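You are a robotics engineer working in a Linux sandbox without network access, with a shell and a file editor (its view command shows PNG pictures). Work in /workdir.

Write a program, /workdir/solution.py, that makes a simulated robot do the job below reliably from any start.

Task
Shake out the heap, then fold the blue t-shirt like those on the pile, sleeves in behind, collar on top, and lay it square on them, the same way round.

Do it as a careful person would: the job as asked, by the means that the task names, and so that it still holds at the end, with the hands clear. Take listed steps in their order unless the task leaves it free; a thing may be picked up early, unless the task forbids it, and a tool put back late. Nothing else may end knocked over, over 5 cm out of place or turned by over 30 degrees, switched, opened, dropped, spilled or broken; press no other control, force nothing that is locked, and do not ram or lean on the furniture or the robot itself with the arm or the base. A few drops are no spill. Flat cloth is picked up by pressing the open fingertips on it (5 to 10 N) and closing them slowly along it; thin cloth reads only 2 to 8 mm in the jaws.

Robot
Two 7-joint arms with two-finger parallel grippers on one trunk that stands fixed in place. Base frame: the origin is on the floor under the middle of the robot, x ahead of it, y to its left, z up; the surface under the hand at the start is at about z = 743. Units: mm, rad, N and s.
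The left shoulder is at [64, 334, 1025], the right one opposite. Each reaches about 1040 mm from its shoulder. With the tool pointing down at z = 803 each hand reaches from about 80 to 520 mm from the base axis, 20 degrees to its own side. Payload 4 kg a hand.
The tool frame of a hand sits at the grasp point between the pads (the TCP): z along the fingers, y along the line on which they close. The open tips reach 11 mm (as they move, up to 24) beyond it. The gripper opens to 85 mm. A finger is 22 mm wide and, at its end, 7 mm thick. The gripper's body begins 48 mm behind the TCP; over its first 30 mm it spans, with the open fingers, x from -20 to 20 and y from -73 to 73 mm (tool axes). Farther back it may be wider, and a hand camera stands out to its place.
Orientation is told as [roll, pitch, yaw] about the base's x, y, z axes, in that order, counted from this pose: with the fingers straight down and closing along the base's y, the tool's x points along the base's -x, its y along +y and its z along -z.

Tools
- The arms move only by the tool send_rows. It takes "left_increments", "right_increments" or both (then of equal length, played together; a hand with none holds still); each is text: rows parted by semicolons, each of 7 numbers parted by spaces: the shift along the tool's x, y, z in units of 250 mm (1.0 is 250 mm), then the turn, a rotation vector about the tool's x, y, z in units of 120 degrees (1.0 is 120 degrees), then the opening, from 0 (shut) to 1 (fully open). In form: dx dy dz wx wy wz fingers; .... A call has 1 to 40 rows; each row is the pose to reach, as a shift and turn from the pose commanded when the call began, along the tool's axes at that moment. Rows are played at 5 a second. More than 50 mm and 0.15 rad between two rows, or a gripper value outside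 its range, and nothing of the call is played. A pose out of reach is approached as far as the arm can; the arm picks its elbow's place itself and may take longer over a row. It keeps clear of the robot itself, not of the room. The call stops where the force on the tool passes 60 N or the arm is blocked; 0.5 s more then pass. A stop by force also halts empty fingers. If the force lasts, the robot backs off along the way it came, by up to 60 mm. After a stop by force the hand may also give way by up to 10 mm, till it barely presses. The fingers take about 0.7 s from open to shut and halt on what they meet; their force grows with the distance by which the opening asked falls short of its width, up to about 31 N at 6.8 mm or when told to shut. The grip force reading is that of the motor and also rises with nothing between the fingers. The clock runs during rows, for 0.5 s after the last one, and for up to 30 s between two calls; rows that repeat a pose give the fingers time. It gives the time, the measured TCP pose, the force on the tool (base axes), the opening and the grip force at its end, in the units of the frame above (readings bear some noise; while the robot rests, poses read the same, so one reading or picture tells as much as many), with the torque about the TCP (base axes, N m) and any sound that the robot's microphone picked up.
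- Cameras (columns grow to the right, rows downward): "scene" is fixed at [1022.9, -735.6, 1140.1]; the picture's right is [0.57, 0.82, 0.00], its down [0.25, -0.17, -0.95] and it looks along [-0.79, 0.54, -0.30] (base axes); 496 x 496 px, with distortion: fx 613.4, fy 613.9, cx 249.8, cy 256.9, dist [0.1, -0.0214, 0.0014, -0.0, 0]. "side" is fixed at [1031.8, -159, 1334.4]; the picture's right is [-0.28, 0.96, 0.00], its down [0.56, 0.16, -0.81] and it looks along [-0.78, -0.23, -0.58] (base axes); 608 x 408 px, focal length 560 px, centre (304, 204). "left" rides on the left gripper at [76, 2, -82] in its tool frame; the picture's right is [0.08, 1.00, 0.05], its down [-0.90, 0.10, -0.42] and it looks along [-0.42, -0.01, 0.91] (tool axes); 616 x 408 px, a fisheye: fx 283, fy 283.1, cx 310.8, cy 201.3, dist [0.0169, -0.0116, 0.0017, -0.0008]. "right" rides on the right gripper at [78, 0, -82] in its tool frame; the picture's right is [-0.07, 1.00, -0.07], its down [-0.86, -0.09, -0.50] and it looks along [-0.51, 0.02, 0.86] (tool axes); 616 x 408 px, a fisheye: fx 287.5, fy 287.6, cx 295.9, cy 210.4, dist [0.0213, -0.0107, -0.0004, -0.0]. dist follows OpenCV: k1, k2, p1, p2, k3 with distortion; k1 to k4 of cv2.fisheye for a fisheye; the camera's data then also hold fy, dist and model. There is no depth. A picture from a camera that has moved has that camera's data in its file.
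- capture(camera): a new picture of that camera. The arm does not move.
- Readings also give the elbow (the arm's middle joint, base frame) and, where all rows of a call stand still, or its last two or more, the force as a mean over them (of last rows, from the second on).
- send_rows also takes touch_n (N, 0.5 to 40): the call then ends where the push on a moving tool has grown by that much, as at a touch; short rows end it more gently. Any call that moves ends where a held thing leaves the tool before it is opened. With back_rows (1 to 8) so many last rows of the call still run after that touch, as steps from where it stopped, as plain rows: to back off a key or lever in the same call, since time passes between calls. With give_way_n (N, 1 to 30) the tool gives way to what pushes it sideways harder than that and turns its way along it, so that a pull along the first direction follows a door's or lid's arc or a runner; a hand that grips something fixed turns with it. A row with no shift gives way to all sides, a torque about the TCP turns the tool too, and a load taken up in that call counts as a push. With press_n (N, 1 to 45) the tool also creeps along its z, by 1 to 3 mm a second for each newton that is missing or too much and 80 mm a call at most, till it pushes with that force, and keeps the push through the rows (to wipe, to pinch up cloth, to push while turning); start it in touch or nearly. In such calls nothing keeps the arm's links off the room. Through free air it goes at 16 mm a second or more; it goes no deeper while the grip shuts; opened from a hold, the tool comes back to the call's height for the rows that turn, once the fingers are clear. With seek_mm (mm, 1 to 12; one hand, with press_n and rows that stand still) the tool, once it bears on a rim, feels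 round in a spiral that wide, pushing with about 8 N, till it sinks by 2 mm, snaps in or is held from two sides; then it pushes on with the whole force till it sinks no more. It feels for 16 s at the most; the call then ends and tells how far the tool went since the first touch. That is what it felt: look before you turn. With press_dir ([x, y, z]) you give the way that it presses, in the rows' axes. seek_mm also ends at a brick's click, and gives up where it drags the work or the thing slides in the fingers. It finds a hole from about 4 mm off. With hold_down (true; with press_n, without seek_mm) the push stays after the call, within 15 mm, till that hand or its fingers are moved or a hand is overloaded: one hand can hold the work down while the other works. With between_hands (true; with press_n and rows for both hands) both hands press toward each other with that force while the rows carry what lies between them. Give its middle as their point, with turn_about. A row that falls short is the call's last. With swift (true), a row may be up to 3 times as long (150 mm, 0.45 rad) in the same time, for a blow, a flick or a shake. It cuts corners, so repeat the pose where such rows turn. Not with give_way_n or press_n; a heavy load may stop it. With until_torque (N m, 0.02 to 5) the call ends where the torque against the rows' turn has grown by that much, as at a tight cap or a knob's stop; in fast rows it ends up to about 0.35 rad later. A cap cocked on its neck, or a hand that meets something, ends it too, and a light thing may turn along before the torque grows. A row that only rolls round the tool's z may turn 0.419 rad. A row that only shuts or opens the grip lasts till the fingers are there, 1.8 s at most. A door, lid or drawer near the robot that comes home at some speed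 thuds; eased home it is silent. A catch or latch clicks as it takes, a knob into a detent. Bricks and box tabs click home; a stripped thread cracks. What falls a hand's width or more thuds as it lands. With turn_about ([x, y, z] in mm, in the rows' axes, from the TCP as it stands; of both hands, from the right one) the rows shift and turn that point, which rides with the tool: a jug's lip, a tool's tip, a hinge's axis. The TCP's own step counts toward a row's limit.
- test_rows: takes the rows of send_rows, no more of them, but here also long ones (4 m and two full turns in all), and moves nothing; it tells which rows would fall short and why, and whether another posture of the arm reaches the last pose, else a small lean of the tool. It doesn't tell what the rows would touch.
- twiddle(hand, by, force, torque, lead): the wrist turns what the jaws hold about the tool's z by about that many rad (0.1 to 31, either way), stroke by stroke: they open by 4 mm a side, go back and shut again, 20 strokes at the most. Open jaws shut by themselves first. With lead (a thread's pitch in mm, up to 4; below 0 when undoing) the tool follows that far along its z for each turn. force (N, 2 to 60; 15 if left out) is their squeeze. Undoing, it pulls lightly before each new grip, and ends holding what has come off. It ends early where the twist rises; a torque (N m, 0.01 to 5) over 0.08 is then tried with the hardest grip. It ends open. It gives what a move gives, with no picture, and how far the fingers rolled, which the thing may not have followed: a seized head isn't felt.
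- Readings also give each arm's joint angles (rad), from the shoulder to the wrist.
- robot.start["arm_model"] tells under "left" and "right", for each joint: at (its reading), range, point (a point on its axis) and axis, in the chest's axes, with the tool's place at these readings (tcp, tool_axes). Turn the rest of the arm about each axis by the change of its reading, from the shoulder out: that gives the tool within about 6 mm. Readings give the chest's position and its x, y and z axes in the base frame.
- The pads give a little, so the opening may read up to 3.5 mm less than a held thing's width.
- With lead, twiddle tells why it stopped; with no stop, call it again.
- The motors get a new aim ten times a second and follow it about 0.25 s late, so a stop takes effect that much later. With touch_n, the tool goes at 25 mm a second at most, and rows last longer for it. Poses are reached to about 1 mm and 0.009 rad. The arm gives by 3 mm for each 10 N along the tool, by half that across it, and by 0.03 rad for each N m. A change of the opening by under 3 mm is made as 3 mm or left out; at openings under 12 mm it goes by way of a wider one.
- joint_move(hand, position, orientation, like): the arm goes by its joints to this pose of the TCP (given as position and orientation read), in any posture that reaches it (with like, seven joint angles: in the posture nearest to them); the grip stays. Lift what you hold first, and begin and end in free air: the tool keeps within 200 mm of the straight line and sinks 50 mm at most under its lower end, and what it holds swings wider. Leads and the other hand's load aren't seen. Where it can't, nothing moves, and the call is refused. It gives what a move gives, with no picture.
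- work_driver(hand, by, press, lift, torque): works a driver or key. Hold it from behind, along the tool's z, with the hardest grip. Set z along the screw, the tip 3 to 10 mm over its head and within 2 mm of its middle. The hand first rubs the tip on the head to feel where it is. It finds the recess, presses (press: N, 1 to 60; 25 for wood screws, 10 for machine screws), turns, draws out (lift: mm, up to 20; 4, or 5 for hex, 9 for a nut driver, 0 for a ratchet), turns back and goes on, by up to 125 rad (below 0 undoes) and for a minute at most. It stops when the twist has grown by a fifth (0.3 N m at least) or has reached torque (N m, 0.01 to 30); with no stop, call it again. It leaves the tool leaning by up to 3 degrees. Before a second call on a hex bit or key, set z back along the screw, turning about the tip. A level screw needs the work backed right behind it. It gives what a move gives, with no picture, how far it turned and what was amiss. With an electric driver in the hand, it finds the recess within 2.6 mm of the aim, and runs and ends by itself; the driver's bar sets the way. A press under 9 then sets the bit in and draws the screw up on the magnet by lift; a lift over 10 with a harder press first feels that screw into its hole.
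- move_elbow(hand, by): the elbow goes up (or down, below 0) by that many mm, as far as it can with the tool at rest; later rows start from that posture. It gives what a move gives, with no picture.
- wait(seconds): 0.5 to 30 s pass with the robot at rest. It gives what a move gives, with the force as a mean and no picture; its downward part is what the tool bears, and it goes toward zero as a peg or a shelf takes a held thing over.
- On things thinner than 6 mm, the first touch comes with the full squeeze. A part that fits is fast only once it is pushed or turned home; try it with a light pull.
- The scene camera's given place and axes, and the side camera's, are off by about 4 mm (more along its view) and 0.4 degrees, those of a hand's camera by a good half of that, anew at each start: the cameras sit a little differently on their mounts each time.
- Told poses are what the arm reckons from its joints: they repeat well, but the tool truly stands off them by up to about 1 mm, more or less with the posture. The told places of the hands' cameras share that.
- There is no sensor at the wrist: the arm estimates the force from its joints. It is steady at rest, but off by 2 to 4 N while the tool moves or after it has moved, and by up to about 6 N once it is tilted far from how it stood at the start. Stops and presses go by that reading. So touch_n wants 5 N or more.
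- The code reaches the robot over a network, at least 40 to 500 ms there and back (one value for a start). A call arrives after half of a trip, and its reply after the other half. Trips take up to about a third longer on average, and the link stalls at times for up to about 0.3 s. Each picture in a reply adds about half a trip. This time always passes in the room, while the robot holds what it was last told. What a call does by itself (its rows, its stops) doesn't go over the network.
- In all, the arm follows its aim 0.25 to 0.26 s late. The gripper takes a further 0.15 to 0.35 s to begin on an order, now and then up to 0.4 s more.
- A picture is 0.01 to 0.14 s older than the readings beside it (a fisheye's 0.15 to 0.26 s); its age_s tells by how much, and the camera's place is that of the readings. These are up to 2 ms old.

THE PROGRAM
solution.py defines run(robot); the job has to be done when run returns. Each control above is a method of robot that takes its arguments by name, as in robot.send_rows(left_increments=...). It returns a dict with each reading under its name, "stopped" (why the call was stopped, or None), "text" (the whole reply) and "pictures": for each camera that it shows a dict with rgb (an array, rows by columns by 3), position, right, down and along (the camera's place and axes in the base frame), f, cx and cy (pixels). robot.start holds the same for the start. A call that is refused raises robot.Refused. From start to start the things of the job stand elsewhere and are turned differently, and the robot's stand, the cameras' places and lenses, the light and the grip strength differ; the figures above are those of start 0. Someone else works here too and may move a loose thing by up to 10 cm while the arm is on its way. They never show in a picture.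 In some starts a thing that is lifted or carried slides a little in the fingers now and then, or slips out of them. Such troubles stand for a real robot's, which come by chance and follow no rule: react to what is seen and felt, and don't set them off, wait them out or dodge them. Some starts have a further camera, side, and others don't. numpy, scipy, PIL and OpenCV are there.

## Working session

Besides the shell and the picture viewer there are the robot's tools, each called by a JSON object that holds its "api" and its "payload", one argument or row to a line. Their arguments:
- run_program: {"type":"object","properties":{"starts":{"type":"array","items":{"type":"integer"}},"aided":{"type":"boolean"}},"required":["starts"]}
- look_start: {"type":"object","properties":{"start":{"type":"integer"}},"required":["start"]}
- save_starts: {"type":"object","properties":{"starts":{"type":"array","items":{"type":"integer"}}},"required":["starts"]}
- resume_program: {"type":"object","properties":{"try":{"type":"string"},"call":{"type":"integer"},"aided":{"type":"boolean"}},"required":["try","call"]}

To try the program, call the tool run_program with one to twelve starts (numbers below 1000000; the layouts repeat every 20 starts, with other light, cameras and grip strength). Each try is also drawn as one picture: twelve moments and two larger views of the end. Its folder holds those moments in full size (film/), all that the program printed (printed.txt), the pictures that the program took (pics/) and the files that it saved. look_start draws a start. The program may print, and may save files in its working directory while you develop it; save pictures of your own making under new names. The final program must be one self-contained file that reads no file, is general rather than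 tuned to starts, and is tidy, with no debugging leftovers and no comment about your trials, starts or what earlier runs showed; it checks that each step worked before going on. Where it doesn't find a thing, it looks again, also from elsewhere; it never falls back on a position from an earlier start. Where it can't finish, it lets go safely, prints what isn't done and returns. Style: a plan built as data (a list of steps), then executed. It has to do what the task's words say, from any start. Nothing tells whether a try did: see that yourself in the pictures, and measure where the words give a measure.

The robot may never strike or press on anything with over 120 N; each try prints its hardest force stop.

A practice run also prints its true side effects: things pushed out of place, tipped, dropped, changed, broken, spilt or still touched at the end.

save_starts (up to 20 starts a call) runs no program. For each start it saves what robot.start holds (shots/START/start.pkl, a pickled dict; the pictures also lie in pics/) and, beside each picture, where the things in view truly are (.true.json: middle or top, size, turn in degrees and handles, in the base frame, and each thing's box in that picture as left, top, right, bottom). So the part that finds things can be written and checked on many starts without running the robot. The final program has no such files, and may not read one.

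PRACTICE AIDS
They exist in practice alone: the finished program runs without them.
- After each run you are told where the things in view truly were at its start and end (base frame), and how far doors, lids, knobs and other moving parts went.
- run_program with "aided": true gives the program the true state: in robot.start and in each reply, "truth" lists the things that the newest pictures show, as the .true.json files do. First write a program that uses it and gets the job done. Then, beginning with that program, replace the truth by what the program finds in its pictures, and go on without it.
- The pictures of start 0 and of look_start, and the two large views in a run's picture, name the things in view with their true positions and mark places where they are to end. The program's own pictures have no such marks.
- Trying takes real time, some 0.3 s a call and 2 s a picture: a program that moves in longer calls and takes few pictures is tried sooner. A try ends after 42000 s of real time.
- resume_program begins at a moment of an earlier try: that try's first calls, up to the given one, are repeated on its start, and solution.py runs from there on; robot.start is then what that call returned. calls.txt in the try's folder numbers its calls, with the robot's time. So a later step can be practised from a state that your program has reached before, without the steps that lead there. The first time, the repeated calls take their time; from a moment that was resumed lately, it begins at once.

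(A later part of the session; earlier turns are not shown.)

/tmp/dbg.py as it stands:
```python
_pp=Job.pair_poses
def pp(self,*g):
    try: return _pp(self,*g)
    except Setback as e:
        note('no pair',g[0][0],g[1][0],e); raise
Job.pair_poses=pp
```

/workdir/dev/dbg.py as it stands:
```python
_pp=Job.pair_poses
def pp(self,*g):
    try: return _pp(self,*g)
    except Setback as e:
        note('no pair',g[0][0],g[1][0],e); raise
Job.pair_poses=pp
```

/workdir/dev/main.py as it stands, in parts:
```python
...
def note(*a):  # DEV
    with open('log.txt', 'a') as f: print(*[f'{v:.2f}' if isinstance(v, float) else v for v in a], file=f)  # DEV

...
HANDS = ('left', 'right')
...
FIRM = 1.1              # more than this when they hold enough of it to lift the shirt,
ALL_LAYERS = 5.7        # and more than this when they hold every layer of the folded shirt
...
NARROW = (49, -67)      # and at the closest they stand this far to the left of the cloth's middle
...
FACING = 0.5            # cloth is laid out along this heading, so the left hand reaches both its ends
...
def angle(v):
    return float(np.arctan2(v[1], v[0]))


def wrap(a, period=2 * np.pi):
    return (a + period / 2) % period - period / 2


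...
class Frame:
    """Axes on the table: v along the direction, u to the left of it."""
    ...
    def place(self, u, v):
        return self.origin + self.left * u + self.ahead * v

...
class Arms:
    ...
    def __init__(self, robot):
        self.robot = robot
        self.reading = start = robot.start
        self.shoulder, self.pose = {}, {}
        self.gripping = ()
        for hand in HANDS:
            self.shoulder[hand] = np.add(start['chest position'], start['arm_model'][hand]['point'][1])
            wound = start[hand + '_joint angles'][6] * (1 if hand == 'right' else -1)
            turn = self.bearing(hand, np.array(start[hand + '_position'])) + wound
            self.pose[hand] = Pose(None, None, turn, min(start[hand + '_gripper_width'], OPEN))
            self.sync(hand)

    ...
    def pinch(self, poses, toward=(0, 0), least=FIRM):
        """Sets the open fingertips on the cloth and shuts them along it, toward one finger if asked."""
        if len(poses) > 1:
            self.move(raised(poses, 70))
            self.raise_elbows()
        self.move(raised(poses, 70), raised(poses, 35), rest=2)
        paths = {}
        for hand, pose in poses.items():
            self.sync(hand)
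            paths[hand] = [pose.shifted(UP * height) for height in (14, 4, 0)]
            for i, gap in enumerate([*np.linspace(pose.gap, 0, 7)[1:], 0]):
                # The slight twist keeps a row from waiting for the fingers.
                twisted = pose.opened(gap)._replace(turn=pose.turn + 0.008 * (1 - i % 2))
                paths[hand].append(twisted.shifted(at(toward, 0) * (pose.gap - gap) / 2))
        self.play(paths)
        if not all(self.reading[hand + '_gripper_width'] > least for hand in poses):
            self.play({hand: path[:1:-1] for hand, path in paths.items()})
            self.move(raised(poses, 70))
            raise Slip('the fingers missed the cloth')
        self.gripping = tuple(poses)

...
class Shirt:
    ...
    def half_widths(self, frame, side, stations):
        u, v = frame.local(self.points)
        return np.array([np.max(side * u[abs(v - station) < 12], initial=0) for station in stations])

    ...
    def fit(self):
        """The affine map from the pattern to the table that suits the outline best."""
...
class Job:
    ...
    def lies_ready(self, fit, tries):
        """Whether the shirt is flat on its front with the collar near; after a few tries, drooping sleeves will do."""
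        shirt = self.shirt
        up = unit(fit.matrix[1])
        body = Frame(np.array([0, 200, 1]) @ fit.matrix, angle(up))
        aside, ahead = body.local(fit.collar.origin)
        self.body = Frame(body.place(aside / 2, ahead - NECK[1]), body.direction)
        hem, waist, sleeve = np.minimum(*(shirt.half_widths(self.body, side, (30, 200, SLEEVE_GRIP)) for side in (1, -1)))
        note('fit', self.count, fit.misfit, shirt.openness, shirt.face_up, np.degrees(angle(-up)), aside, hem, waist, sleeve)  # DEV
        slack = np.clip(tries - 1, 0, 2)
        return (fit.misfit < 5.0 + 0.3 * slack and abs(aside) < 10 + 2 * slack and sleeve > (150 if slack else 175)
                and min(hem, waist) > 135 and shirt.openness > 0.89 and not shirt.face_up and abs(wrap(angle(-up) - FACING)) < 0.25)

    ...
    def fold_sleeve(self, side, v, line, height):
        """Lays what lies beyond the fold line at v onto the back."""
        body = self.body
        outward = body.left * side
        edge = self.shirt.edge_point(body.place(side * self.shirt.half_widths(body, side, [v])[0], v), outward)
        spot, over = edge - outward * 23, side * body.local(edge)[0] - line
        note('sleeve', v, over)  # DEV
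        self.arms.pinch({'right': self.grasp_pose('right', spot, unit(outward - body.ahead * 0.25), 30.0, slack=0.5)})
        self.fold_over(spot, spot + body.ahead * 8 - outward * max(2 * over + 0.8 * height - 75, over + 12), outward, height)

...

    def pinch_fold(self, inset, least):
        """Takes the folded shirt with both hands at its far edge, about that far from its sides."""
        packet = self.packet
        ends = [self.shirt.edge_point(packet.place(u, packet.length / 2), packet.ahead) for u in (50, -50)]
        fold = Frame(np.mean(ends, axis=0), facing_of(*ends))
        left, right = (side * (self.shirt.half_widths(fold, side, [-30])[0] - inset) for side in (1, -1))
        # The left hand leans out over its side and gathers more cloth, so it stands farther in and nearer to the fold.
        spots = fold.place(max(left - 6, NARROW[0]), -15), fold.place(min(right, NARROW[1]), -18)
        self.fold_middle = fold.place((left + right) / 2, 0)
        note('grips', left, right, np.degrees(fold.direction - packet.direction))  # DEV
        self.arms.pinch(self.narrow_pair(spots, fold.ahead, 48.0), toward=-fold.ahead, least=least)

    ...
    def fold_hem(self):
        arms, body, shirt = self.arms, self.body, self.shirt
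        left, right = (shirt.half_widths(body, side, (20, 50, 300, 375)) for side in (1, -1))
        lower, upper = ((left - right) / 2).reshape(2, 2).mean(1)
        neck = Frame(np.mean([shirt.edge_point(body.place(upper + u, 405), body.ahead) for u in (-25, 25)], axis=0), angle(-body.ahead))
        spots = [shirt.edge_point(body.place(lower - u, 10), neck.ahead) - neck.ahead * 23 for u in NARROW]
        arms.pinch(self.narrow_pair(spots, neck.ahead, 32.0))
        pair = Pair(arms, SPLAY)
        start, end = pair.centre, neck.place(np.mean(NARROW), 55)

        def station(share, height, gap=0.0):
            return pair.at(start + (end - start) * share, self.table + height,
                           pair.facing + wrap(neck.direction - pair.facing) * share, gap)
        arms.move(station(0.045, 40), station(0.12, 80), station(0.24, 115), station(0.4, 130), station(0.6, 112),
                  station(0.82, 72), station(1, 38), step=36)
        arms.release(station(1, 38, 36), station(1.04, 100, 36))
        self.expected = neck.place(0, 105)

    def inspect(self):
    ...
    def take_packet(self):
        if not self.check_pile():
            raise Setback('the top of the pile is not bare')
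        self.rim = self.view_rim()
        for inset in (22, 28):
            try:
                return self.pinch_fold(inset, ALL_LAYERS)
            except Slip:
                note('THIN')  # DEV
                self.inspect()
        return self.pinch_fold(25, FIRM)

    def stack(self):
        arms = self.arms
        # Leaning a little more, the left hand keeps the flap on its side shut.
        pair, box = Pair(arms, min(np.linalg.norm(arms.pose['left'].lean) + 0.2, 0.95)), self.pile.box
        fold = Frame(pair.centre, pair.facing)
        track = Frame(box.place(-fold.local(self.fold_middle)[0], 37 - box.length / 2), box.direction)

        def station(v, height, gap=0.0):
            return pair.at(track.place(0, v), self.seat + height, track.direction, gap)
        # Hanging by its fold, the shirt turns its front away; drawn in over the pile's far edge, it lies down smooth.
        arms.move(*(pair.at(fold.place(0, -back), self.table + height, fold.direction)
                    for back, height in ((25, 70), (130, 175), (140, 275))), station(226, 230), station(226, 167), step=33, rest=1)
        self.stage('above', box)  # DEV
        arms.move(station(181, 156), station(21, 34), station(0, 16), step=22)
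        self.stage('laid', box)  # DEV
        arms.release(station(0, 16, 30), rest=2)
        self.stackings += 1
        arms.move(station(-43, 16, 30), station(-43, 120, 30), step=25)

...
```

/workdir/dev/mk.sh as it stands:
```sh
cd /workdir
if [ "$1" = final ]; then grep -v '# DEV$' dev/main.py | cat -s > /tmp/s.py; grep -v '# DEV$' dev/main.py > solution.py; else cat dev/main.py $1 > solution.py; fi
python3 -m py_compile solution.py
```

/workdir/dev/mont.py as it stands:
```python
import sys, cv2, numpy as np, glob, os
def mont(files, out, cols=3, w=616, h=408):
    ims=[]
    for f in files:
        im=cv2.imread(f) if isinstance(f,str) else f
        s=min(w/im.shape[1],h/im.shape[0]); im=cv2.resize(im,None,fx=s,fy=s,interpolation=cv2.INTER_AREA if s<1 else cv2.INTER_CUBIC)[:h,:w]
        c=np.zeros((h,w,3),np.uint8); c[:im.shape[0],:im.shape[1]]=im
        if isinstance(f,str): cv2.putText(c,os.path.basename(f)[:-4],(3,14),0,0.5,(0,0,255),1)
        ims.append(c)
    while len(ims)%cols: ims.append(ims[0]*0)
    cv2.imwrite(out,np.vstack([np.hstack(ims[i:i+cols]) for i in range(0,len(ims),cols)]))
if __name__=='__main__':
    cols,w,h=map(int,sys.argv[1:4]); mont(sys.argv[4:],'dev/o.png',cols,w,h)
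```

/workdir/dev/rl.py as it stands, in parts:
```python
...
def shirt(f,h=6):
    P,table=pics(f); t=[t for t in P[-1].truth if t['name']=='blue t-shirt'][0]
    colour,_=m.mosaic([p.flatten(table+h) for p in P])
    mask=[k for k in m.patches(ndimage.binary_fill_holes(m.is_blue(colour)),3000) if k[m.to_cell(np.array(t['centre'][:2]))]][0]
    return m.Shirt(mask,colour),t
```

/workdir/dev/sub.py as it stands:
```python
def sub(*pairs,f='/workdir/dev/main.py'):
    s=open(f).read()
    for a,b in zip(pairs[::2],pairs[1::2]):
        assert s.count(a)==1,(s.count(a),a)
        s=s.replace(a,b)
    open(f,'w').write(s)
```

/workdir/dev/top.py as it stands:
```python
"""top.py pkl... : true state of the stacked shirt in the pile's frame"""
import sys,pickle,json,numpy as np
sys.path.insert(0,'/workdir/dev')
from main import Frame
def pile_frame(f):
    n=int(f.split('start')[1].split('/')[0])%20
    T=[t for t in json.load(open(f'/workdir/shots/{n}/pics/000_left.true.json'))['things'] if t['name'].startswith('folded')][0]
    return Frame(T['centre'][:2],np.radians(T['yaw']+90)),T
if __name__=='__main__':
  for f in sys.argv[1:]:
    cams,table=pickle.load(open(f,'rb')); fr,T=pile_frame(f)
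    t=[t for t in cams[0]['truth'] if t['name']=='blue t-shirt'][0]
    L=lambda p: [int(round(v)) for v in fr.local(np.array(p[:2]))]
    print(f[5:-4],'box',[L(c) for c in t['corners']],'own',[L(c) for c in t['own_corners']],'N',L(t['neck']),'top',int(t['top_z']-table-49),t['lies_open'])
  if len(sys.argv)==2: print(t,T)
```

```bash
cd /workdir && cat dev/pre.py; python3 dev/pre.py n 044; grep -A14 'STEP fold the hem' runs/044_start222/log.txt | cut -c1-220; for d in runs/044*; do echo $d $(grep -E '^ +[0-9]+ R' $d/log.txt | tail -1 | cut -c1-20); done
```

```text
import glob,re,sys,numpy as np
num=lambda l:[float(x) for x in re.findall(r'-?\d+\.?\d*',l)]
files=[];X=[]
for f in sorted(sum((glob.glob(f'/workdir/runs/{p}*/log.txt') for p in sys.argv[2:]),[])):
    L=open(f).read().split('\n'); b=f.split('/')[3][:3]
    for i,l in enumerate(L):
        if l.startswith(' truth map'): n=int(l.split()[2]); T=np.array(eval(l[l.index('['):l.rindex(']')+1]))
        if l.startswith('STEP fold the hem'):
            files.append(f.replace('log.txt',f'map{n:02d}.pkl'))
            rows=[x for x in L[i+1:i+8] if len(re.findall(r' w\d\.',x))==2]
            pk=[x for x in L[i:i+25] if x.startswith('packet')]
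            if len(rows)<2 or not pk: continue
            P=lambda x:np.mean([np.array(eval(a))[:2] for a in re.findall(r'[lr](\[[^]]*\])',x)],0)
            W=lambda x:[float(a) for a in re.findall(r' w([\d.]+)',x)]
            end={'043':63,'044':55}.get(b,53); body=np.linalg.norm(P(rows[0])-P(rows[1]))+end+23
            X.append([end,body,*W(rows[0]),*W(rows[1]),num(pk[0])[4]])
            if sys.argv[1]=='n': print(f.split('/')[3],np.round(X[-1],1))
if sys.argv[1]=='f': print(*files)
else:
    X=np.array(X); y=X[:,-1]-(X[:,0]-55)/2
    for cols in ([1],[2,3],[1,2,3],[1,4,5]):
        A=np.column_stack([X[:,cols]-X[:,cols].mean(0),np.ones(len(X))]); c=np.linalg.lstsq(A,y,rcond=None)[0]; print(cols,X[:,cols].mean(0).round(1),c.round(2),y.std().round(1),(y-A@c).std().round(1))
044_start222 [ 55.  392.5   3.6   5.6   2.8   2.8 196.4]
044_start223 [ 55.  411.4   4.3   4.    3.6   3.6 207.9]
044_start225 [ 55.  424.6   2.4   5.7   1.9   4.3 216.7]
044_start226 [ 55.  409.7   3.2   5.8   2.2   5.  218.2]
044_start228 [ 55.  420.6   1.6   4.4   1.6   3.9 221.5]
044_start230 [ 55.  422.2   2.3   2.8   2.1   2.3 213.9]
044_start232 [ 55.  425.6   2.4   2.8   2.    2.8 217.1]
044_start235 [ 55.  422.2   6.    5.2   2.8   4.8 213.5]
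044_start237 [ 55.  427.5   5.7   4.    3.1   4.  219. ]
044_start239 [ 55.  426.9   3.9   6.    3.9   4.8 204.7]
044_start247 [ 55.  423.4   2.3   5.9   2.3   4.  209.6]
[1] [418.8] [  0.42 212.58] 7.1 5.6
[2, 3] [3.4 4.7] [ -0.69  -2.14 212.58] 7.1 6.5
[1, 2, 3] [418.8   3.4   4.7] [  0.39  -0.73  -1.32 212.58] 7.1 5.3
[1, 4, 5] [418.8   2.6   3.8] [  0.35  -5.99   1.95 212.58] 7.1 3.9
STEP fold the hem up to the collar
  390 R3077 l[709, -264, 799] e2 F0.2 w31.6 J0.4,0.9,0.4 r[750, -374, 801] e1 F-0.2 w32.5 J0.5,1.4,-0.9 
  elbows 0.16 0.46 None
  395 R3084 l[709, -264, 764] e2 F1.5 w31.6 J0.1,0.8,0.3 r[750, -374, 766] e0 F-1.8 w32.5 J0.5,1.3,-0.9 
  397 R3119 l[709, -264, 729] e6 F4.4 w3.6 J0.1,0.7,0.3 r[750, -374, 731] e5 F4.9 w5.6 J0.4,1.3,-0.8 
  401 R3188 l[428, -421, 771] e1 F-1.3 w2.8 J0.2,0.6,-0.2 r[482, -524, 771] e1 F0.5 w2.8 J0.4,0.7,-0.2 
  402 R3209 l[416, -427, 833] e1 F-0.1 w36.1 J0.3,0.7,-0.3 r[471, -531, 833] e0 F-0.3 w36.1 J0.4,0.8,-0.2 
STEP see that it is folded like the others
  407 R3216 l[463, 295, 1033] e2 F0.4 w85.1 J0.5,1.3,0.1 r[456, -432, 1063] e0 F0.4 w85.1 J0.3,1.0,0.0 
 truth map 15 [[464, -466, 784], [449, -451, 798], [495, -462, 760], [491, -464, 746], [409, -497, 735]] 0.24 804.00
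packet [ 488.4 -452.4] 0.31 182.83 196.38 0.90
  T hem [[0, -27, 5], [19, -34, 19], [-11, 1, -18], [-11, -3, -32], [-1, -91, -43], [33, -18, 284]] 25.30
STEP take it by its fold
  410 R3220 l[463, 295, 1033] e2 F0.5 w85.1 J0.5,1.3,0.1 r[520, -33, 1063] e1 F0.6 w85.1 J-0.1,1.0,-0.0 
  412 R3222 l[463, 295, 1033] e1 F0.2 w85.1 J0.5,1.3,0.1 r[515, -184, 1063] e1 F0.9 w85.1 J-0.0,1.0,0.0 
runs/044_start222 464 R3681 r[409, -
runs/044_start223 441 R3489 l[464, 2
runs/044_start224 540 R4362 r[408, -
runs/044_start225 576 R4207 r[409, -
runs/044_start226 538 R4029 r[412, -
runs/044_start228 621 R4503 l[464, 2
runs/044_start230 381 R2953 l[463, 2
runs/044_start232 472 R3913 l[463, 2
runs/044_start235 565 R4105 r[408, -
runs/044_start237 446 R3505 r[407, -
runs/044_start239 401 R3092 r[409, -
runs/044_start247 439 R3843 r[414, -
```

```bash
cd /workdir && python3 dev/pk.py 6 300 runs/044_start* ; python3 dev/top.py runs/044*/top*.pkl
```

```text
044_start222/top17 box [[85, -116], [-86, -107], [-53, 106], [93, 85]] own [[55, 99], [-53, 106], [-15, -8], [-2, 5]] N [11, 80] top 42 0.26
044_start223/top15 box [[81, -104], [-89, -97], [-91, 91], [75, 99]] own [[27, 87], [-22, 84], [37, 26], [48, 16]] N [-3, 101] top 33 0.26
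044_start225/top20 box [[79, -117], [-56, -103], [-112, 112], [97, 98]] own [[103, 76], [-18, 93], [-26, 100], [20, 18]] N [22, 114] top 36 0.31
044_start226/top17 box [[-87, -103], [-115, 98], [119, 89], [92, -99]] own [[11, 70], [-32, 86], [-3, 41], [53, 10]] N [-3, 113] top 35 0.32
044_start228/top20 box [[97, -97], [-89, -104], [-95, 106], [68, 116]] own [[31, 80], [-31, 85], [-33, 23], [11, -12]] N [-8, 110] top 38 0.29
044_start230/top14 box [[-92, -106], [-85, 89], [73, 92], [82, -112]] own [[21, 65], [-23, 81], [28, 13], [32, -29]] N [-12, 87] top 43 0.26
044_start232/top17 box [[75, -108], [-67, -101], [-82, 117], [103, 91]] own [[49, 83], [-4, 70], [-22, 41], [39, 42]] N [17, 113] top 37 0.26
044_start235/top18 box [[72, -110], [-74, -102], [-100, 113], [99, 86]] own [[49, 81], [-28, 91], [-39, 47], [20, -1]] N [6, 108] top 39 0.29
044_start237/top16 box [[-88, -93], [-86, 111], [119, 83], [97, -106]] own [[62, 94], [-42, 89], [1, 41], [65, -6]] N [15, 110] top 37 0.31
044_start239/top14 box [[80, -109], [-78, -118], [-82, 85], [99, 70]] own [[75, 71], [-19, 84], [18, -5], [-42, 9]] N [-6, 90] top 36 0.26
044_start247/top17 box [[-75, -110], [-107, 70], [54, 91], [84, -111]] own [[21, 62], [-19, 66], [30, 11], [60, -34]] N [-29, 84] top 40 0.27
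```

View /workdir/dev/o.png

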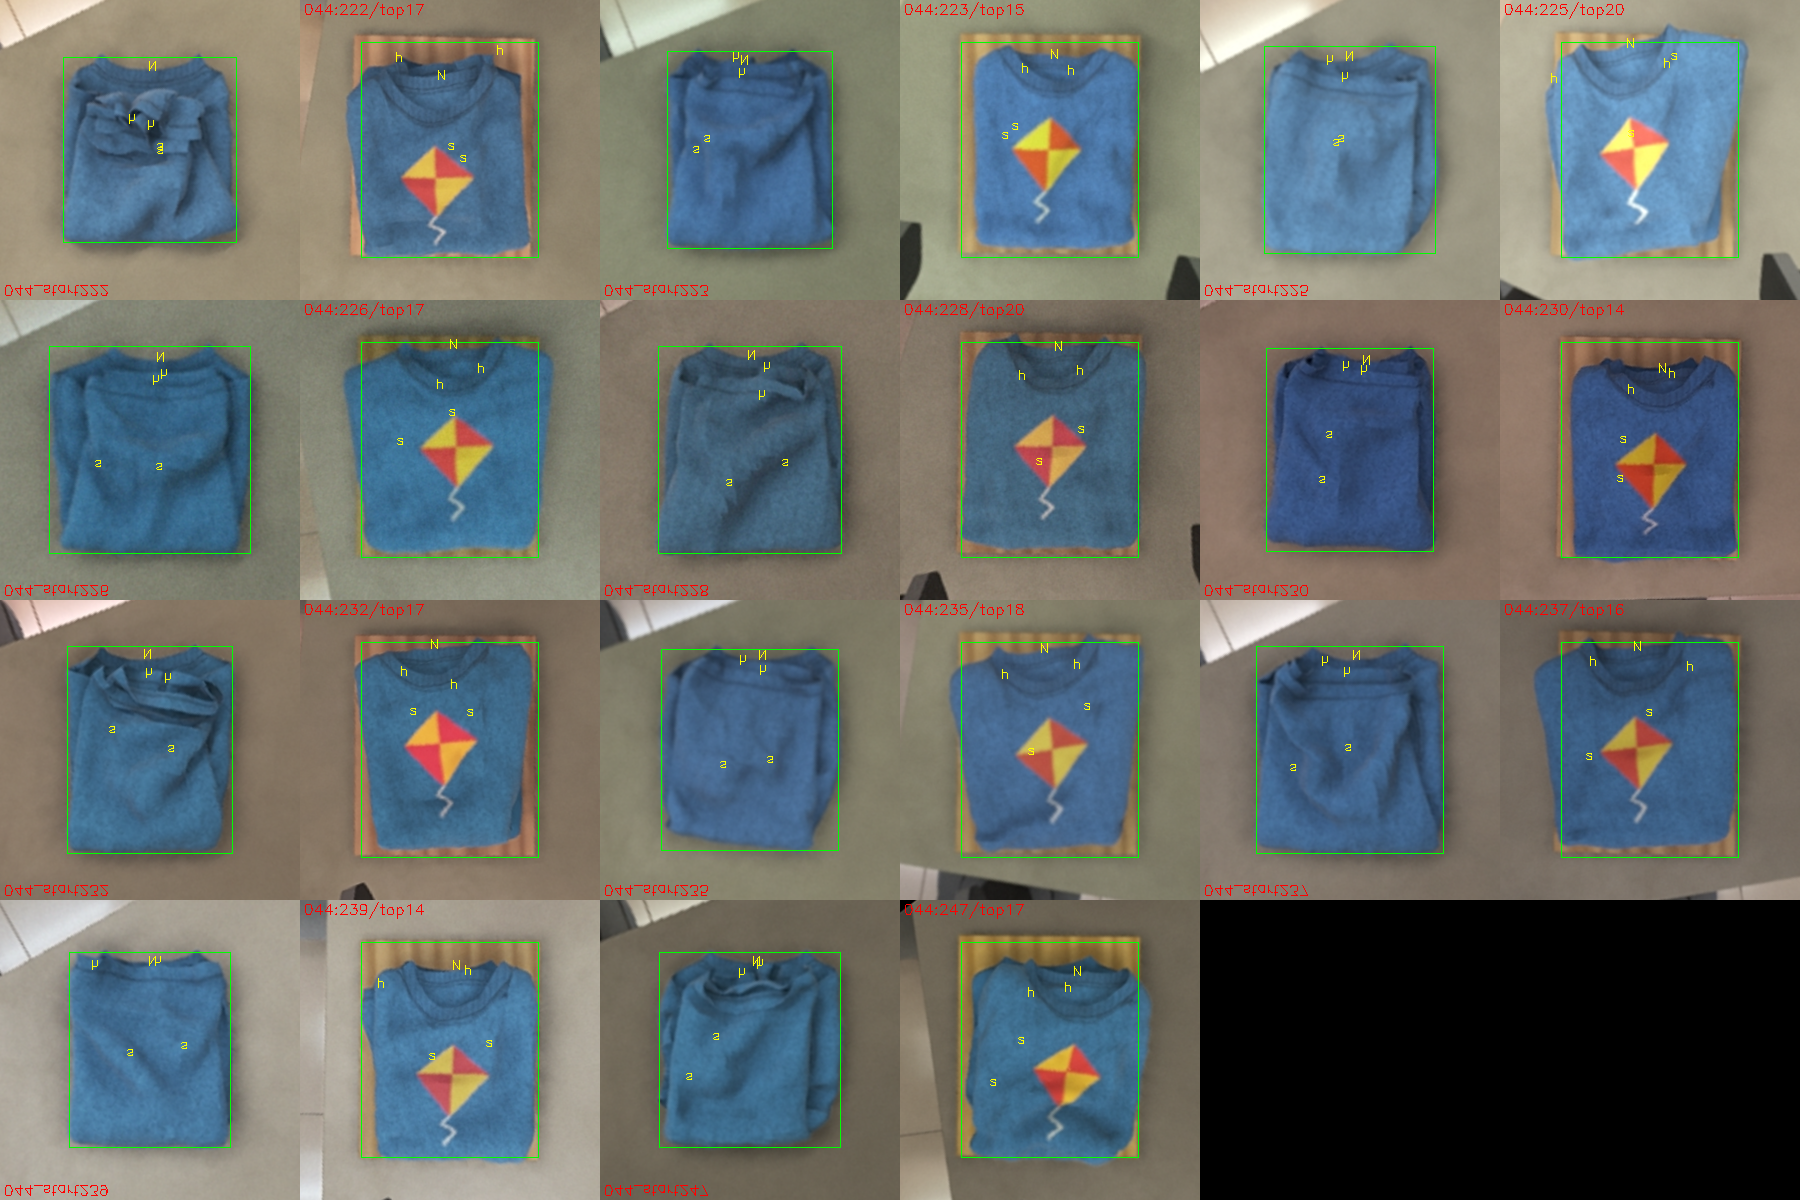

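```bash
cd /workdir && cat > dev/ov.py <<'E'
import glob,re,sys,numpy as np
num=lambda l:[float(x) for x in re.findall(r'-?\d+\.?\d*',l)]
R={-1:[],1:[]}
for f in sorted(sum((glob.glob(f'/workdir/runs/{p}*/log.txt') for p in sys.argv[1:]),[])):
    L=[l for l in open(f).read().split('\n') if l.split(' ')[0] in('side','sleeve','corner','widen','SLIP','STEP','fit','dragged')]
    for i,l in enumerate(L):
        if l.startswith('fit'): fit=num(l)
        if l.startswith('STEP fold in') and i+2<len(L) and L[i+2].startswith('sleeve'):
            j=i+1
            while j<len(L) and not L[j].startswith('STEP'): j+=1
            blk=L[i+1:j]
            if any(b.startswith('SLIP') for b in blk): continue
            S=[np.array(num(b)) for b in blk if b.startswith('side')]
            if len(S)<3: continue
            dr=[num(b)[0] for b in blk if b.startswith('dragged')]
            R[int(S[0][0])].append((num(L[i+2])[1],f.split('/')[3].replace('_start',':'),fit[1],S[0][6:].astype(int).tolist(),S[1][6:].astype(int).tolist(),S[2][6:].astype(int).tolist(),np.round(dr[:2]).tolist()))
for s in R:
    print('side',s)
    for r in sorted(R[s]): print(int(r[0]),*r[1:])
    x=np.array([r[0] for r in R[s]]); y=np.array([np.mean(r[5][1:4]) for r in R[s]]); c=np.polyfit(x,y,1); print(c,y.mean(),y.std(),(y-np.polyval(c,x)).std())
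E
python3 dev/ov.py 040 041 043 044
```

```text
side -1
70 044:226 4.46 [156, 156, 154, 150, 147] [112, 109, 105, 103, 107] [94, 101, 104, 110, 111] [1.0, 5.0]
78 040:176 4.55 [161, 168, 166, 160, 155] [116, 113, 112, 115, 119] [102, 106, 111, 120, 117] [0.0, 6.0]
81 044:235 4.99 [179, 177, 169, 157, 133] [100, 100, 103, 101, 103] [87, 90, 93, 98, 96] [0.0, 0.0]
82 041:188 4.95 [169, 181, 172, 163, 151] [91, 96, 84, 83, 85] [84, 86, 87, 86, 88] [0.0, 0.0]
84 041:190 4.03 [154, 186, 177, 163, 151] [94, 102, 89, 90, 90] [90, 91, 92, 92, 91] [0.0, 0.0]
90 044:230 3.72 [162, 192, 177, 164, 151] [92, 99, 84, 95, 97] [87, 88, 86, 95, 97] [0.0, 0.0]
91 044:237 4.42 [162, 181, 178, 169, 164] [100, 98, 96, 100, 102] [90, 93, 97, 104, 105] [-1.0, 3.0]
92 044:228 4.68 [161, 196, 180, 165, 150] [95, 92, 89, 88, 85] [88, 90, 90, 91, 87] [0.0, 0.0]
93 041:197 4.31 [163, 198, 182, 166, 150] [90, 88, 90, 96, 97] [86, 87, 92, 96, 96] [-1.0, 2.0]
93 043:220 4.11 [150, 196, 185, 164, 139] [102, 97, 94, 92, 93] [82, 86, 89, 91, 90] [0.0, 2.0]
96 044:247 4.06 [151, 189, 188, 157, 136] [85, 125, 113, 105, 103] [94, 135, 118, 108, 104] [1.0, -1.0]
97 044:223 4.15 [158, 186, 183, 173, 161] [79, 77, 75, 79, 86] [79, 79, 77, 81, 85] [1.0, 0.0]
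106 043:209 4.54 [163, 201, 196, 177, 158] [89, 89, 92, 94, 92] [89, 89, 92, 94, 90] [0.0, -1.0]
109 040:186 3.97 [187, 208, 201, 189, 148] [97, 94, 92, 91, 90] [97, 95, 95, 93, 92] [0.0, -2.0]
109 044:232 3.92 [156, 202, 198, 190, 167] [85, 84, 85, 88, 88] [83, 84, 86, 90, 90] [0.0, 0.0]
110 043:227 4.29 [158, 203, 198, 192, 172] [86, 84, 84, 88, 89] [85, 86, 89, 93, 96] [1.0, -1.0]
111 040:179 3.65 [155, 199, 203, 188, 170] [80, 80, 82, 86, 87] [81, 80, 82, 85, 85] [-0.0, 1.0]
115 041:195 4.46 [160, 216, 209, 179, 137] [102, 96, 93, 93, 89] [84, 88, 89, 92, 88] [1.0, 2.0]
116 043:206 4.63 [166, 206, 206, 189, 158] [125, 121, 113, 107, 99] [93, 95, 97, 101, 99] [-1.0, 1.0]
117 041:198 4.38 [153, 201, 208, 201, 171] [90, 88, 86, 85, 83] [84, 86, 89, 89, 87] [0.0, -2.0]
117 043:214 2.97 [155, 211, 208, 197, 162] [86, 87, 87, 88, 89] [82, 85, 86, 87, 88] [0.0, 0.0]
118 041:205 3.67 [159, 213, 211, 192, 165] [84, 82, 82, 84, 82] [81, 81, 82, 84, 83] [0.0, 0.0]
122 044:225 4.75 [157, 207, 211, 201, 171] [93, 90, 89, 89, 86] [92, 89, 89, 91, 86] [0.0, 0.0]
123 041:201 3.24 [160, 206, 217, 198, 164] [86, 84, 84, 85, 84] [79, 83, 84, 86, 82] [0.0, -1.0]
123 040:172 3.87 [161, 203, 216, 197, 175] [84, 82, 84, 84, 83] [84, 83, 85, 86, 86] [0.0, -1.0]
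124 040:174 4.05 [161, 215, 215, 202, 177] [87, 86, 87, 87, 95] [86, 86, 88, 91, 97] [1.0, -3.0]
125 040:178 4.34 [158, 209, 218, 198, 174] [90, 89, 88, 88, 86] [89, 87, 86, 85, 82] [0.0, 4.0]
126 041:189 3.29 [163, 218, 219, 198, 175] [87, 83, 83, 86, 86] [92, 89, 89, 90, 87] [-0.0, 0.0]
128 041:202 2.96 [162, 211, 223, 201, 165] [95, 94, 95, 94, 92] [91, 95, 98, 99, 98] [0.0, -1.0]
132 044:222 5.02 [161, 202, 217, 215, 187] [83, 84, 84, 87, 83] [78, 82, 82, 85, 80] [0.0, 4.0]
133 040:177 3.8 [157, 208, 223, 203, 161] [94, 90, 90, 89, 87] [88, 89, 89, 87, 84] [-0.0, 5.0]
133 040:180 4.42 [151, 197, 220, 230, 171] [86, 83, 85, 90, 96] [81, 81, 82, 86, 89] [0.0, 6.0]
134 041:204 3.54 [186, 208, 225, 197, 146] [96, 95, 95, 97, 95] [88, 92, 96, 100, 93] [-1.0, 3.0]
146 040:175 3.83 [152, 210, 233, 211, 158] [101, 97, 97, 97, 98] [91, 92, 94, 94, 94] [-1.0, 8.0]
147 043:213 3.68 [161, 213, 234, 233, 180] [86, 85, 84, 90, 95] [84, 85, 85, 92, 95] [0.0, 0.0]
149 043:216 3.11 [157, 211, 236, 221, 171] [95, 92, 90, 91, 88] [88, 90, 91, 92, 89] [0.0, 3.0]
150 040:182 3.07 [159, 211, 236, 218, 163] [89, 86, 87, 89, 89] [87, 84, 83, 83, 83] [-0.0, 9.0]
154 041:207 5.07 [155, 211, 240, 222, 170] [89, 88, 89, 91, 88] [88, 89, 91, 92, 89] [1.0, 0.0]
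155 043:211 3.03 [158, 214, 242, 229, 167] [93, 91, 91, 91, 89] [92, 93, 95, 96, 93] [-1.0, 0.0]
156 040:173 3.5 [191, 218, 242, 218, 161] [81, 79, 82, 87, 88] [85, 84, 84, 85, 84] [1.0, 2.0]
[ -0.12161224 104.88918037] 90.73333333333333 7.841910198131291 7.321973108051485
side 1
82 040:187 4.99 [136, 173, 171, 161, 144] [117, 113, 105, 103, 96] [89, 90, 95, 99, 97] [1.0, 2.0]
91 044:226 4.46 [164, 193, 178, 166, 149] [112, 101, 95, 99, 99] [100, 100, 102, 102, 100] [1.0, 0.0]
102 040:178 4.34 [149, 201, 194, 179, 157] [105, 100, 97, 95, 93] [100, 101, 101, 100, 94] [0.0, -1.0]
106 040:172 3.87 [146, 193, 198, 180, 157] [102, 99, 93, 90, 90] [86, 90, 98, 104, 102] [0.0, -7.0]
106 044:228 4.68 [147, 202, 194, 178, 151] [111, 108, 101, 96, 90] [92, 93, 95, 95, 88] [1.0, -1.0]
110 040:174 4.05 [178, 187, 197, 196, 157] [102, 94, 93, 91, 89] [79, 86, 89, 93, 90] [1.0, 0.0]
112 044:232 3.92 [153, 185, 199, 187, 156] [96, 93, 87, 85, 88] [72, 75, 78, 84, 86] [0.0, 0.0]
113 040:180 4.42 [164, 199, 200, 199, 183] [82, 84, 85, 86, 86] [87, 88, 90, 89, 89] [0.0, -3.0]
114 040:176 4.55 [158, 213, 210, 181, 145] [106, 100, 97, 92, 84] [96, 96, 95, 92, 84] [0.0, 0.0]
115 043:213 3.68 [149, 203, 207, 185, 159] [109, 106, 99, 97, 89] [83, 83, 85, 91, 88] [1.0, -3.0]
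116 043:227 4.29 [148, 174, 203, 185, 152] [123, 115, 110, 103, 100] [82, 88, 96, 104, 105] [0.0, -1.0]
116 044:235 4.99 [146, 202, 204, 189, 161] [107, 100, 94, 88, 86] [77, 78, 79, 83, 83] [0.0, 0.0]
118 041:203 4.38 [140, 191, 210, 192, 163] [111, 104, 99, 91, 88] [86, 91, 93, 92, 89] [0.0, -1.0]
118 043:214 2.97 [151, 182, 205, 194, 164] [87, 84, 84, 83, 84] [85, 92, 93, 97, 100] [0.0, -4.0]
119 040:175 3.83 [155, 197, 209, 189, 161] [79, 81, 82, 81, 82] [92, 97, 101, 102, 100] [2.0, -13.0]
121 044:237 4.42 [149, 212, 214, 183, 153] [107, 100, 98, 92, 89] [96, 96, 96, 95, 91] [0.0, -2.0]
122 040:186 3.97 [147, 189, 212, 195, 162] [101, 93, 94, 94, 91] [88, 90, 93, 94, 90] [0.0, 1.0]
124 044:222 5.02 [145, 194, 212, 191, 163] [105, 102, 97, 93, 90] [91, 95, 96, 96, 92] [0.0, -1.0]
127 041:205 3.67 [155, 200, 220, 191, 158] [104, 98, 96, 95, 92] [88, 87, 89, 91, 86] [1.0, 3.0]
127 041:189 3.29 [187, 214, 222, 187, 143] [94, 93, 93, 92, 91] [91, 93, 94, 94, 91] [1.0, 2.0]
129 041:198 4.38 [144, 200, 220, 197, 157] [98, 92, 91, 90, 88] [85, 89, 92, 93, 91] [0.0, -3.0]
130 041:207 5.07 [150, 200, 218, 200, 160] [111, 105, 101, 94, 92] [87, 89, 92, 97, 93] [0.0, 2.0]
132 041:201 3.24 [152, 203, 225, 196, 160] [108, 102, 99, 98, 93] [94, 97, 101, 104, 99] [1.0, -4.0]
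133 040:177 3.8 [156, 196, 227, 201, 163] [101, 97, 95, 90, 86] [103, 103, 101, 99, 96] [0.0, -7.0]
135 041:188 4.95 [144, 194, 225, 198, 160] [94, 91, 89, 90, 92] [82, 83, 84, 93, 93] [0.0, -0.0]
136 044:225 4.75 [149, 177, 220, 199, 168] [95, 92, 87, 85, 83] [76, 74, 76, 81, 80] [-1.0, 1.0]
137 041:195 4.46 [157, 209, 225, 200, 152] [85, 82, 86, 86, 81] [93, 91, 91, 88, 82] [0.0, 0.0]
138 043:206 4.63 [150, 186, 223, 212, 170] [102, 96, 92, 88, 87] [84, 89, 92, 94, 95] [0.0, -3.0]
142 040:179 3.65 [151, 186, 229, 213, 171] [99, 95, 93, 93, 90] [85, 89, 93, 94, 91] [-1.0, 2.0]
142 041:190 4.03 [152, 197, 231, 209, 170] [104, 98, 94, 91, 88] [88, 89, 90, 91, 90] [0.0, -0.0]
143 043:216 3.11 [153, 201, 231, 210, 166] [94, 92, 93, 91, 90] [97, 95, 94, 92, 91] [1.0, -1.0]
144 040:182 3.07 [158, 212, 235, 201, 161] [100, 96, 94, 92, 92] [98, 99, 99, 97, 95] [-0.0, -2.0]
144 044:239 3.67 [150, 207, 229, 209, 162] [86, 86, 88, 90, 89] [86, 86, 89, 90, 89] [0.0, 0.0]
146 044:247 4.06 [155, 197, 230, 208, 158] [91, 88, 86, 84, 82] [67, 76, 81, 81, 79] [0.0, 1.0]
147 044:223 4.15 [148, 201, 232, 224, 172] [96, 95, 93, 91, 92] [87, 90, 93, 91, 91] [0.0, 1.0]
147 040:173 3.5 [160, 210, 232, 249, 188] [82, 88, 90, 91, 88] [98, 105, 110, 111, 112] [-1.0, -12.0]
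147 041:202 2.96 [145, 206, 234, 225, 161] [79, 79, 80, 79, 80] [81, 81, 84, 87, 85] [2.0, -2.0]
148 044:230 3.72 [183, 210, 234, 210, 161] [83, 85, 85, 85, 79] [89, 87, 85, 84, 78] [0.0, 3.0]
149 041:197 4.31 [156, 207, 235, 238, 177] [86, 86, 86, 85, 87] [92, 90, 89, 87, 84] [1.0, 1.0]
150 043:211 3.03 [152, 204, 238, 231, 171] [87, 85, 85, 84, 83] [90, 88, 87, 88, 84] [0.0, 1.0]
151 041:204 3.54 [155, 215, 237, 228, 170] [83, 84, 85, 83, 81] [84, 87, 89, 88, 87] [1.0, -2.0]
151 043:220 4.11 [158, 211, 239, 242, 177] [83, 80, 86, 87, 85] [92, 91, 90, 88, 86] [2.0, 0.0]
[-9.18469767e-02  1.03490999e+02] 91.68253968253968 6.476637861920107 6.283343189391288
```

```bash
cd /workdir/dev && cp main.py main_044.py && cat > /tmp/e.py <<'E'
from sub import sub
sub("max(2 * over + 0.8 * height - 75, over + 12)","max(2 * over + 0.8 * height - 75, 1.3 * over + 12)")
sub("""        slack = np.clip(tries - 1, 0, 2)
        return (fit.misfit < 5.0 + 0.3 * slack and abs(aside) < 10 + 2 * slack and sleeve > (150 if slack else 175)
                and min(hem, waist) > 135 and shirt.openness > 0.89 and not shirt.face_up and abs(wrap(angle(-up) - FACING)) < 0.25)""",
"""        slack = np.clip(tries - 1, 0, 3)
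        return (fit.misfit < 4.6 + 0.33 * slack and shirt.openness > 0.935 - 0.015 * slack
                and abs(aside) < 10 + 1.5 * slack and sleeve > 175 - 8 * slack and min(hem, waist) > 135
                and not shirt.face_up and abs(wrap(angle(-up) - FACING)) < 0.25)""")
sub("neck.place(np.mean(NARROW), 55)","neck.place(np.mean(NARROW) - 4, 56)")
sub("""        if not all(self.reading[hand + '_gripper_width'] > least for hand in poses):
""","""        self.missed = [hand for hand in poses if self.reading[hand + '_gripper_width'] <= least]
        if self.missed:
""")
sub("""        self.gripping = ()
        for hand in HANDS:
            self.shoulder""","""        self.gripping = self.missed = ()
        for hand in HANDS:
            self.shoulder""")
sub('''    def pinch_fold(self, inset, least):
        """Takes the folded shirt with both hands at its far edge, about that far from its sides."""''',
'''    def pinch_fold(self, shift, least):
        """Takes the folded shirt with both hands at the corners of its far edge, or that much to the left of them."""''')
sub("""        left, right = (side * (self.shirt.half_widths(fold, side, [-30])[0] - inset) for side in (1, -1))
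        # The left hand leans out over its side and gathers more cloth, so it stands farther in and nearer to the fold.
        spots = fold.place(max(left - 6, NARROW[0]), -15), fold.place(min(right, NARROW[1]), -18)
        self.fold_middle = fold.place((left + right) / 2, 0)
        note('grips', left, right, np.degrees(fold.direction - packet.direction))  # DEV
""","""        left, right = (side * self.shirt.half_widths(fold, side, [-30])[0] for side in (1, -1))
        self.fold_middle = fold.place((left + right) / 2, 0)
        # The left hand leans out over its side and gathers more cloth, so it stands farther in and nearer to the fold.
        middle, span = (left + right) / 2 - 2 + shift, max(left - right - 52 - abs(shift), np.ptp(NARROW))
        spots = fold.place(middle + span / 2, -15), fold.place(middle - span / 2, -18)
        note('grips', left - 22, right + 22, np.degrees(fold.direction - packet.direction))  # DEV
""")
sub("""        for inset in (22, 28):
            try:
                return self.pinch_fold(inset, ALL_LAYERS)
            except Slip:
                note('THIN')  # DEV
                self.inspect()
        return self.pinch_fold(25, FIRM)
""","""        shift = 0
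        for _ in range(2):
            try:
                return self.pinch_fold(shift, ALL_LAYERS)
            except Slip:
                note('THIN')  # DEV
                shift += 4 * (('right' in self.arms.missed) - ('left' in self.arms.missed))
                self.inspect()
        return self.pinch_fold(shift, FIRM)
""")
sub("37 - box.length / 2), box.direction)","37 + short / 2 - box.length / 2), box.direction)")
sub("""        fold = Frame(pair.centre, pair.facing)
""","""        fold, short = Frame(pair.centre, pair.facing), np.clip(box.length + 3 - self.packet.length, -6, 16)
""")
E
PYTHONPATH=. python3 /tmp/e.py; grep -h '^pile' ../runs/044*/log.txt | awk '{print $(NF-4),$(NF-3)}' | head -5;  grep -h '^pile' ../runs/044*/log.txt | head -5; grep -h '^overhang' ../runs/044*/log.txt
```

```text
216.02 773.11
214.91 774.56
214.61 774.41
215.13 773.94
214.36 776.31
pile [553.9 -11.3] 13.50 176.42 216.02 773.11 [  3.7 -20.9]
pile [553.5 -11.3] 12.99 176.21 214.91 774.56 [  2.9 -20.9]
pile [552.6 -11.6] 13.00 175.90 214.61 774.41 [  2.9 -20.5]
pile [553.8 -11.6] 13.50 175.81 215.13 773.94 [  3.5 -20.7]
pile [553.9 -11.4] 13.24 174.52 214.36 776.31 [  3.2 -21.3]
overhang [3.7 5.4] [5.3 2.3] [0.9 5.3]
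overhang [13.   3.4] [5.3 4.7] [4.3 4.8]
overhang [2.2 2.3] [6.  2.4] [0.9 3.7]
overhang [1.9 6.2] [8.3 2.1] [0.7 4.3]
overhang [2.4 1.7] [5.4 2.4] [1.9 2.4]
overhang [1.3 2. ] [6.  3.1] [0.8 3.6]
overhang [27.5 25.5] [17.   2.6] [12.1  9.7]
overhang [0.9 1.2] [6.6 2.4] [1.3 3.6]
overhang [ 4.7 12.8] [17.8  1.4] [5.4 4.2]
overhang [1.8 0.4] [5.5 0.7] [1.4 3. ]
overhang [1.8 7.5] [ 5.  13.7] [1.5 4.3]
overhang [-0.5  1. ] [4.3 1.6] [0.9 4. ]
overhang [8.5 4.7] [15.4  0.5] [8.2 8. ]
overhang [2.6 2.5] [4.4 0.9] [0.8 4.1]
overhang [17.5 13.5] [15.5  1. ] [9.7 9.6]
overhang [0.8 1.4] [3.6 0.3] [1.4 3.2]
overhang [33.5  5.2] [18.8  0.1] [14.5  1.5]
overhang [2.3 0.8] [6.3 3. ] [1.4 3.7]
overhang [9.6 2. ] [ 5.5 12.4] [8.4 1.6]
overhang [ 2.1 -0. ] [6. 2.] [2.  2.1]
overhang [ 4.1 24. ] [ 5.5 15.8] [4.  9.9]
```

```bash
cd /workdir/dev && cat > /tmp/e.py <<'E'
from sub import sub
sub("np.clip(box.length + 3 - self.packet.length, -6, 16)","np.clip(box.length - self.packet.length, -8, 16)")
E
PYTHONPATH=. python3 /tmp/e.py; cd .. && sh dev/mk.sh dev/dbg.py && timeout 500 python3 dev/fake.py 11 8 2>&1 | tail -15
```

```text
11 The shirt lies folded on the pile.
8 The shirt lies folded on the pile.
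```

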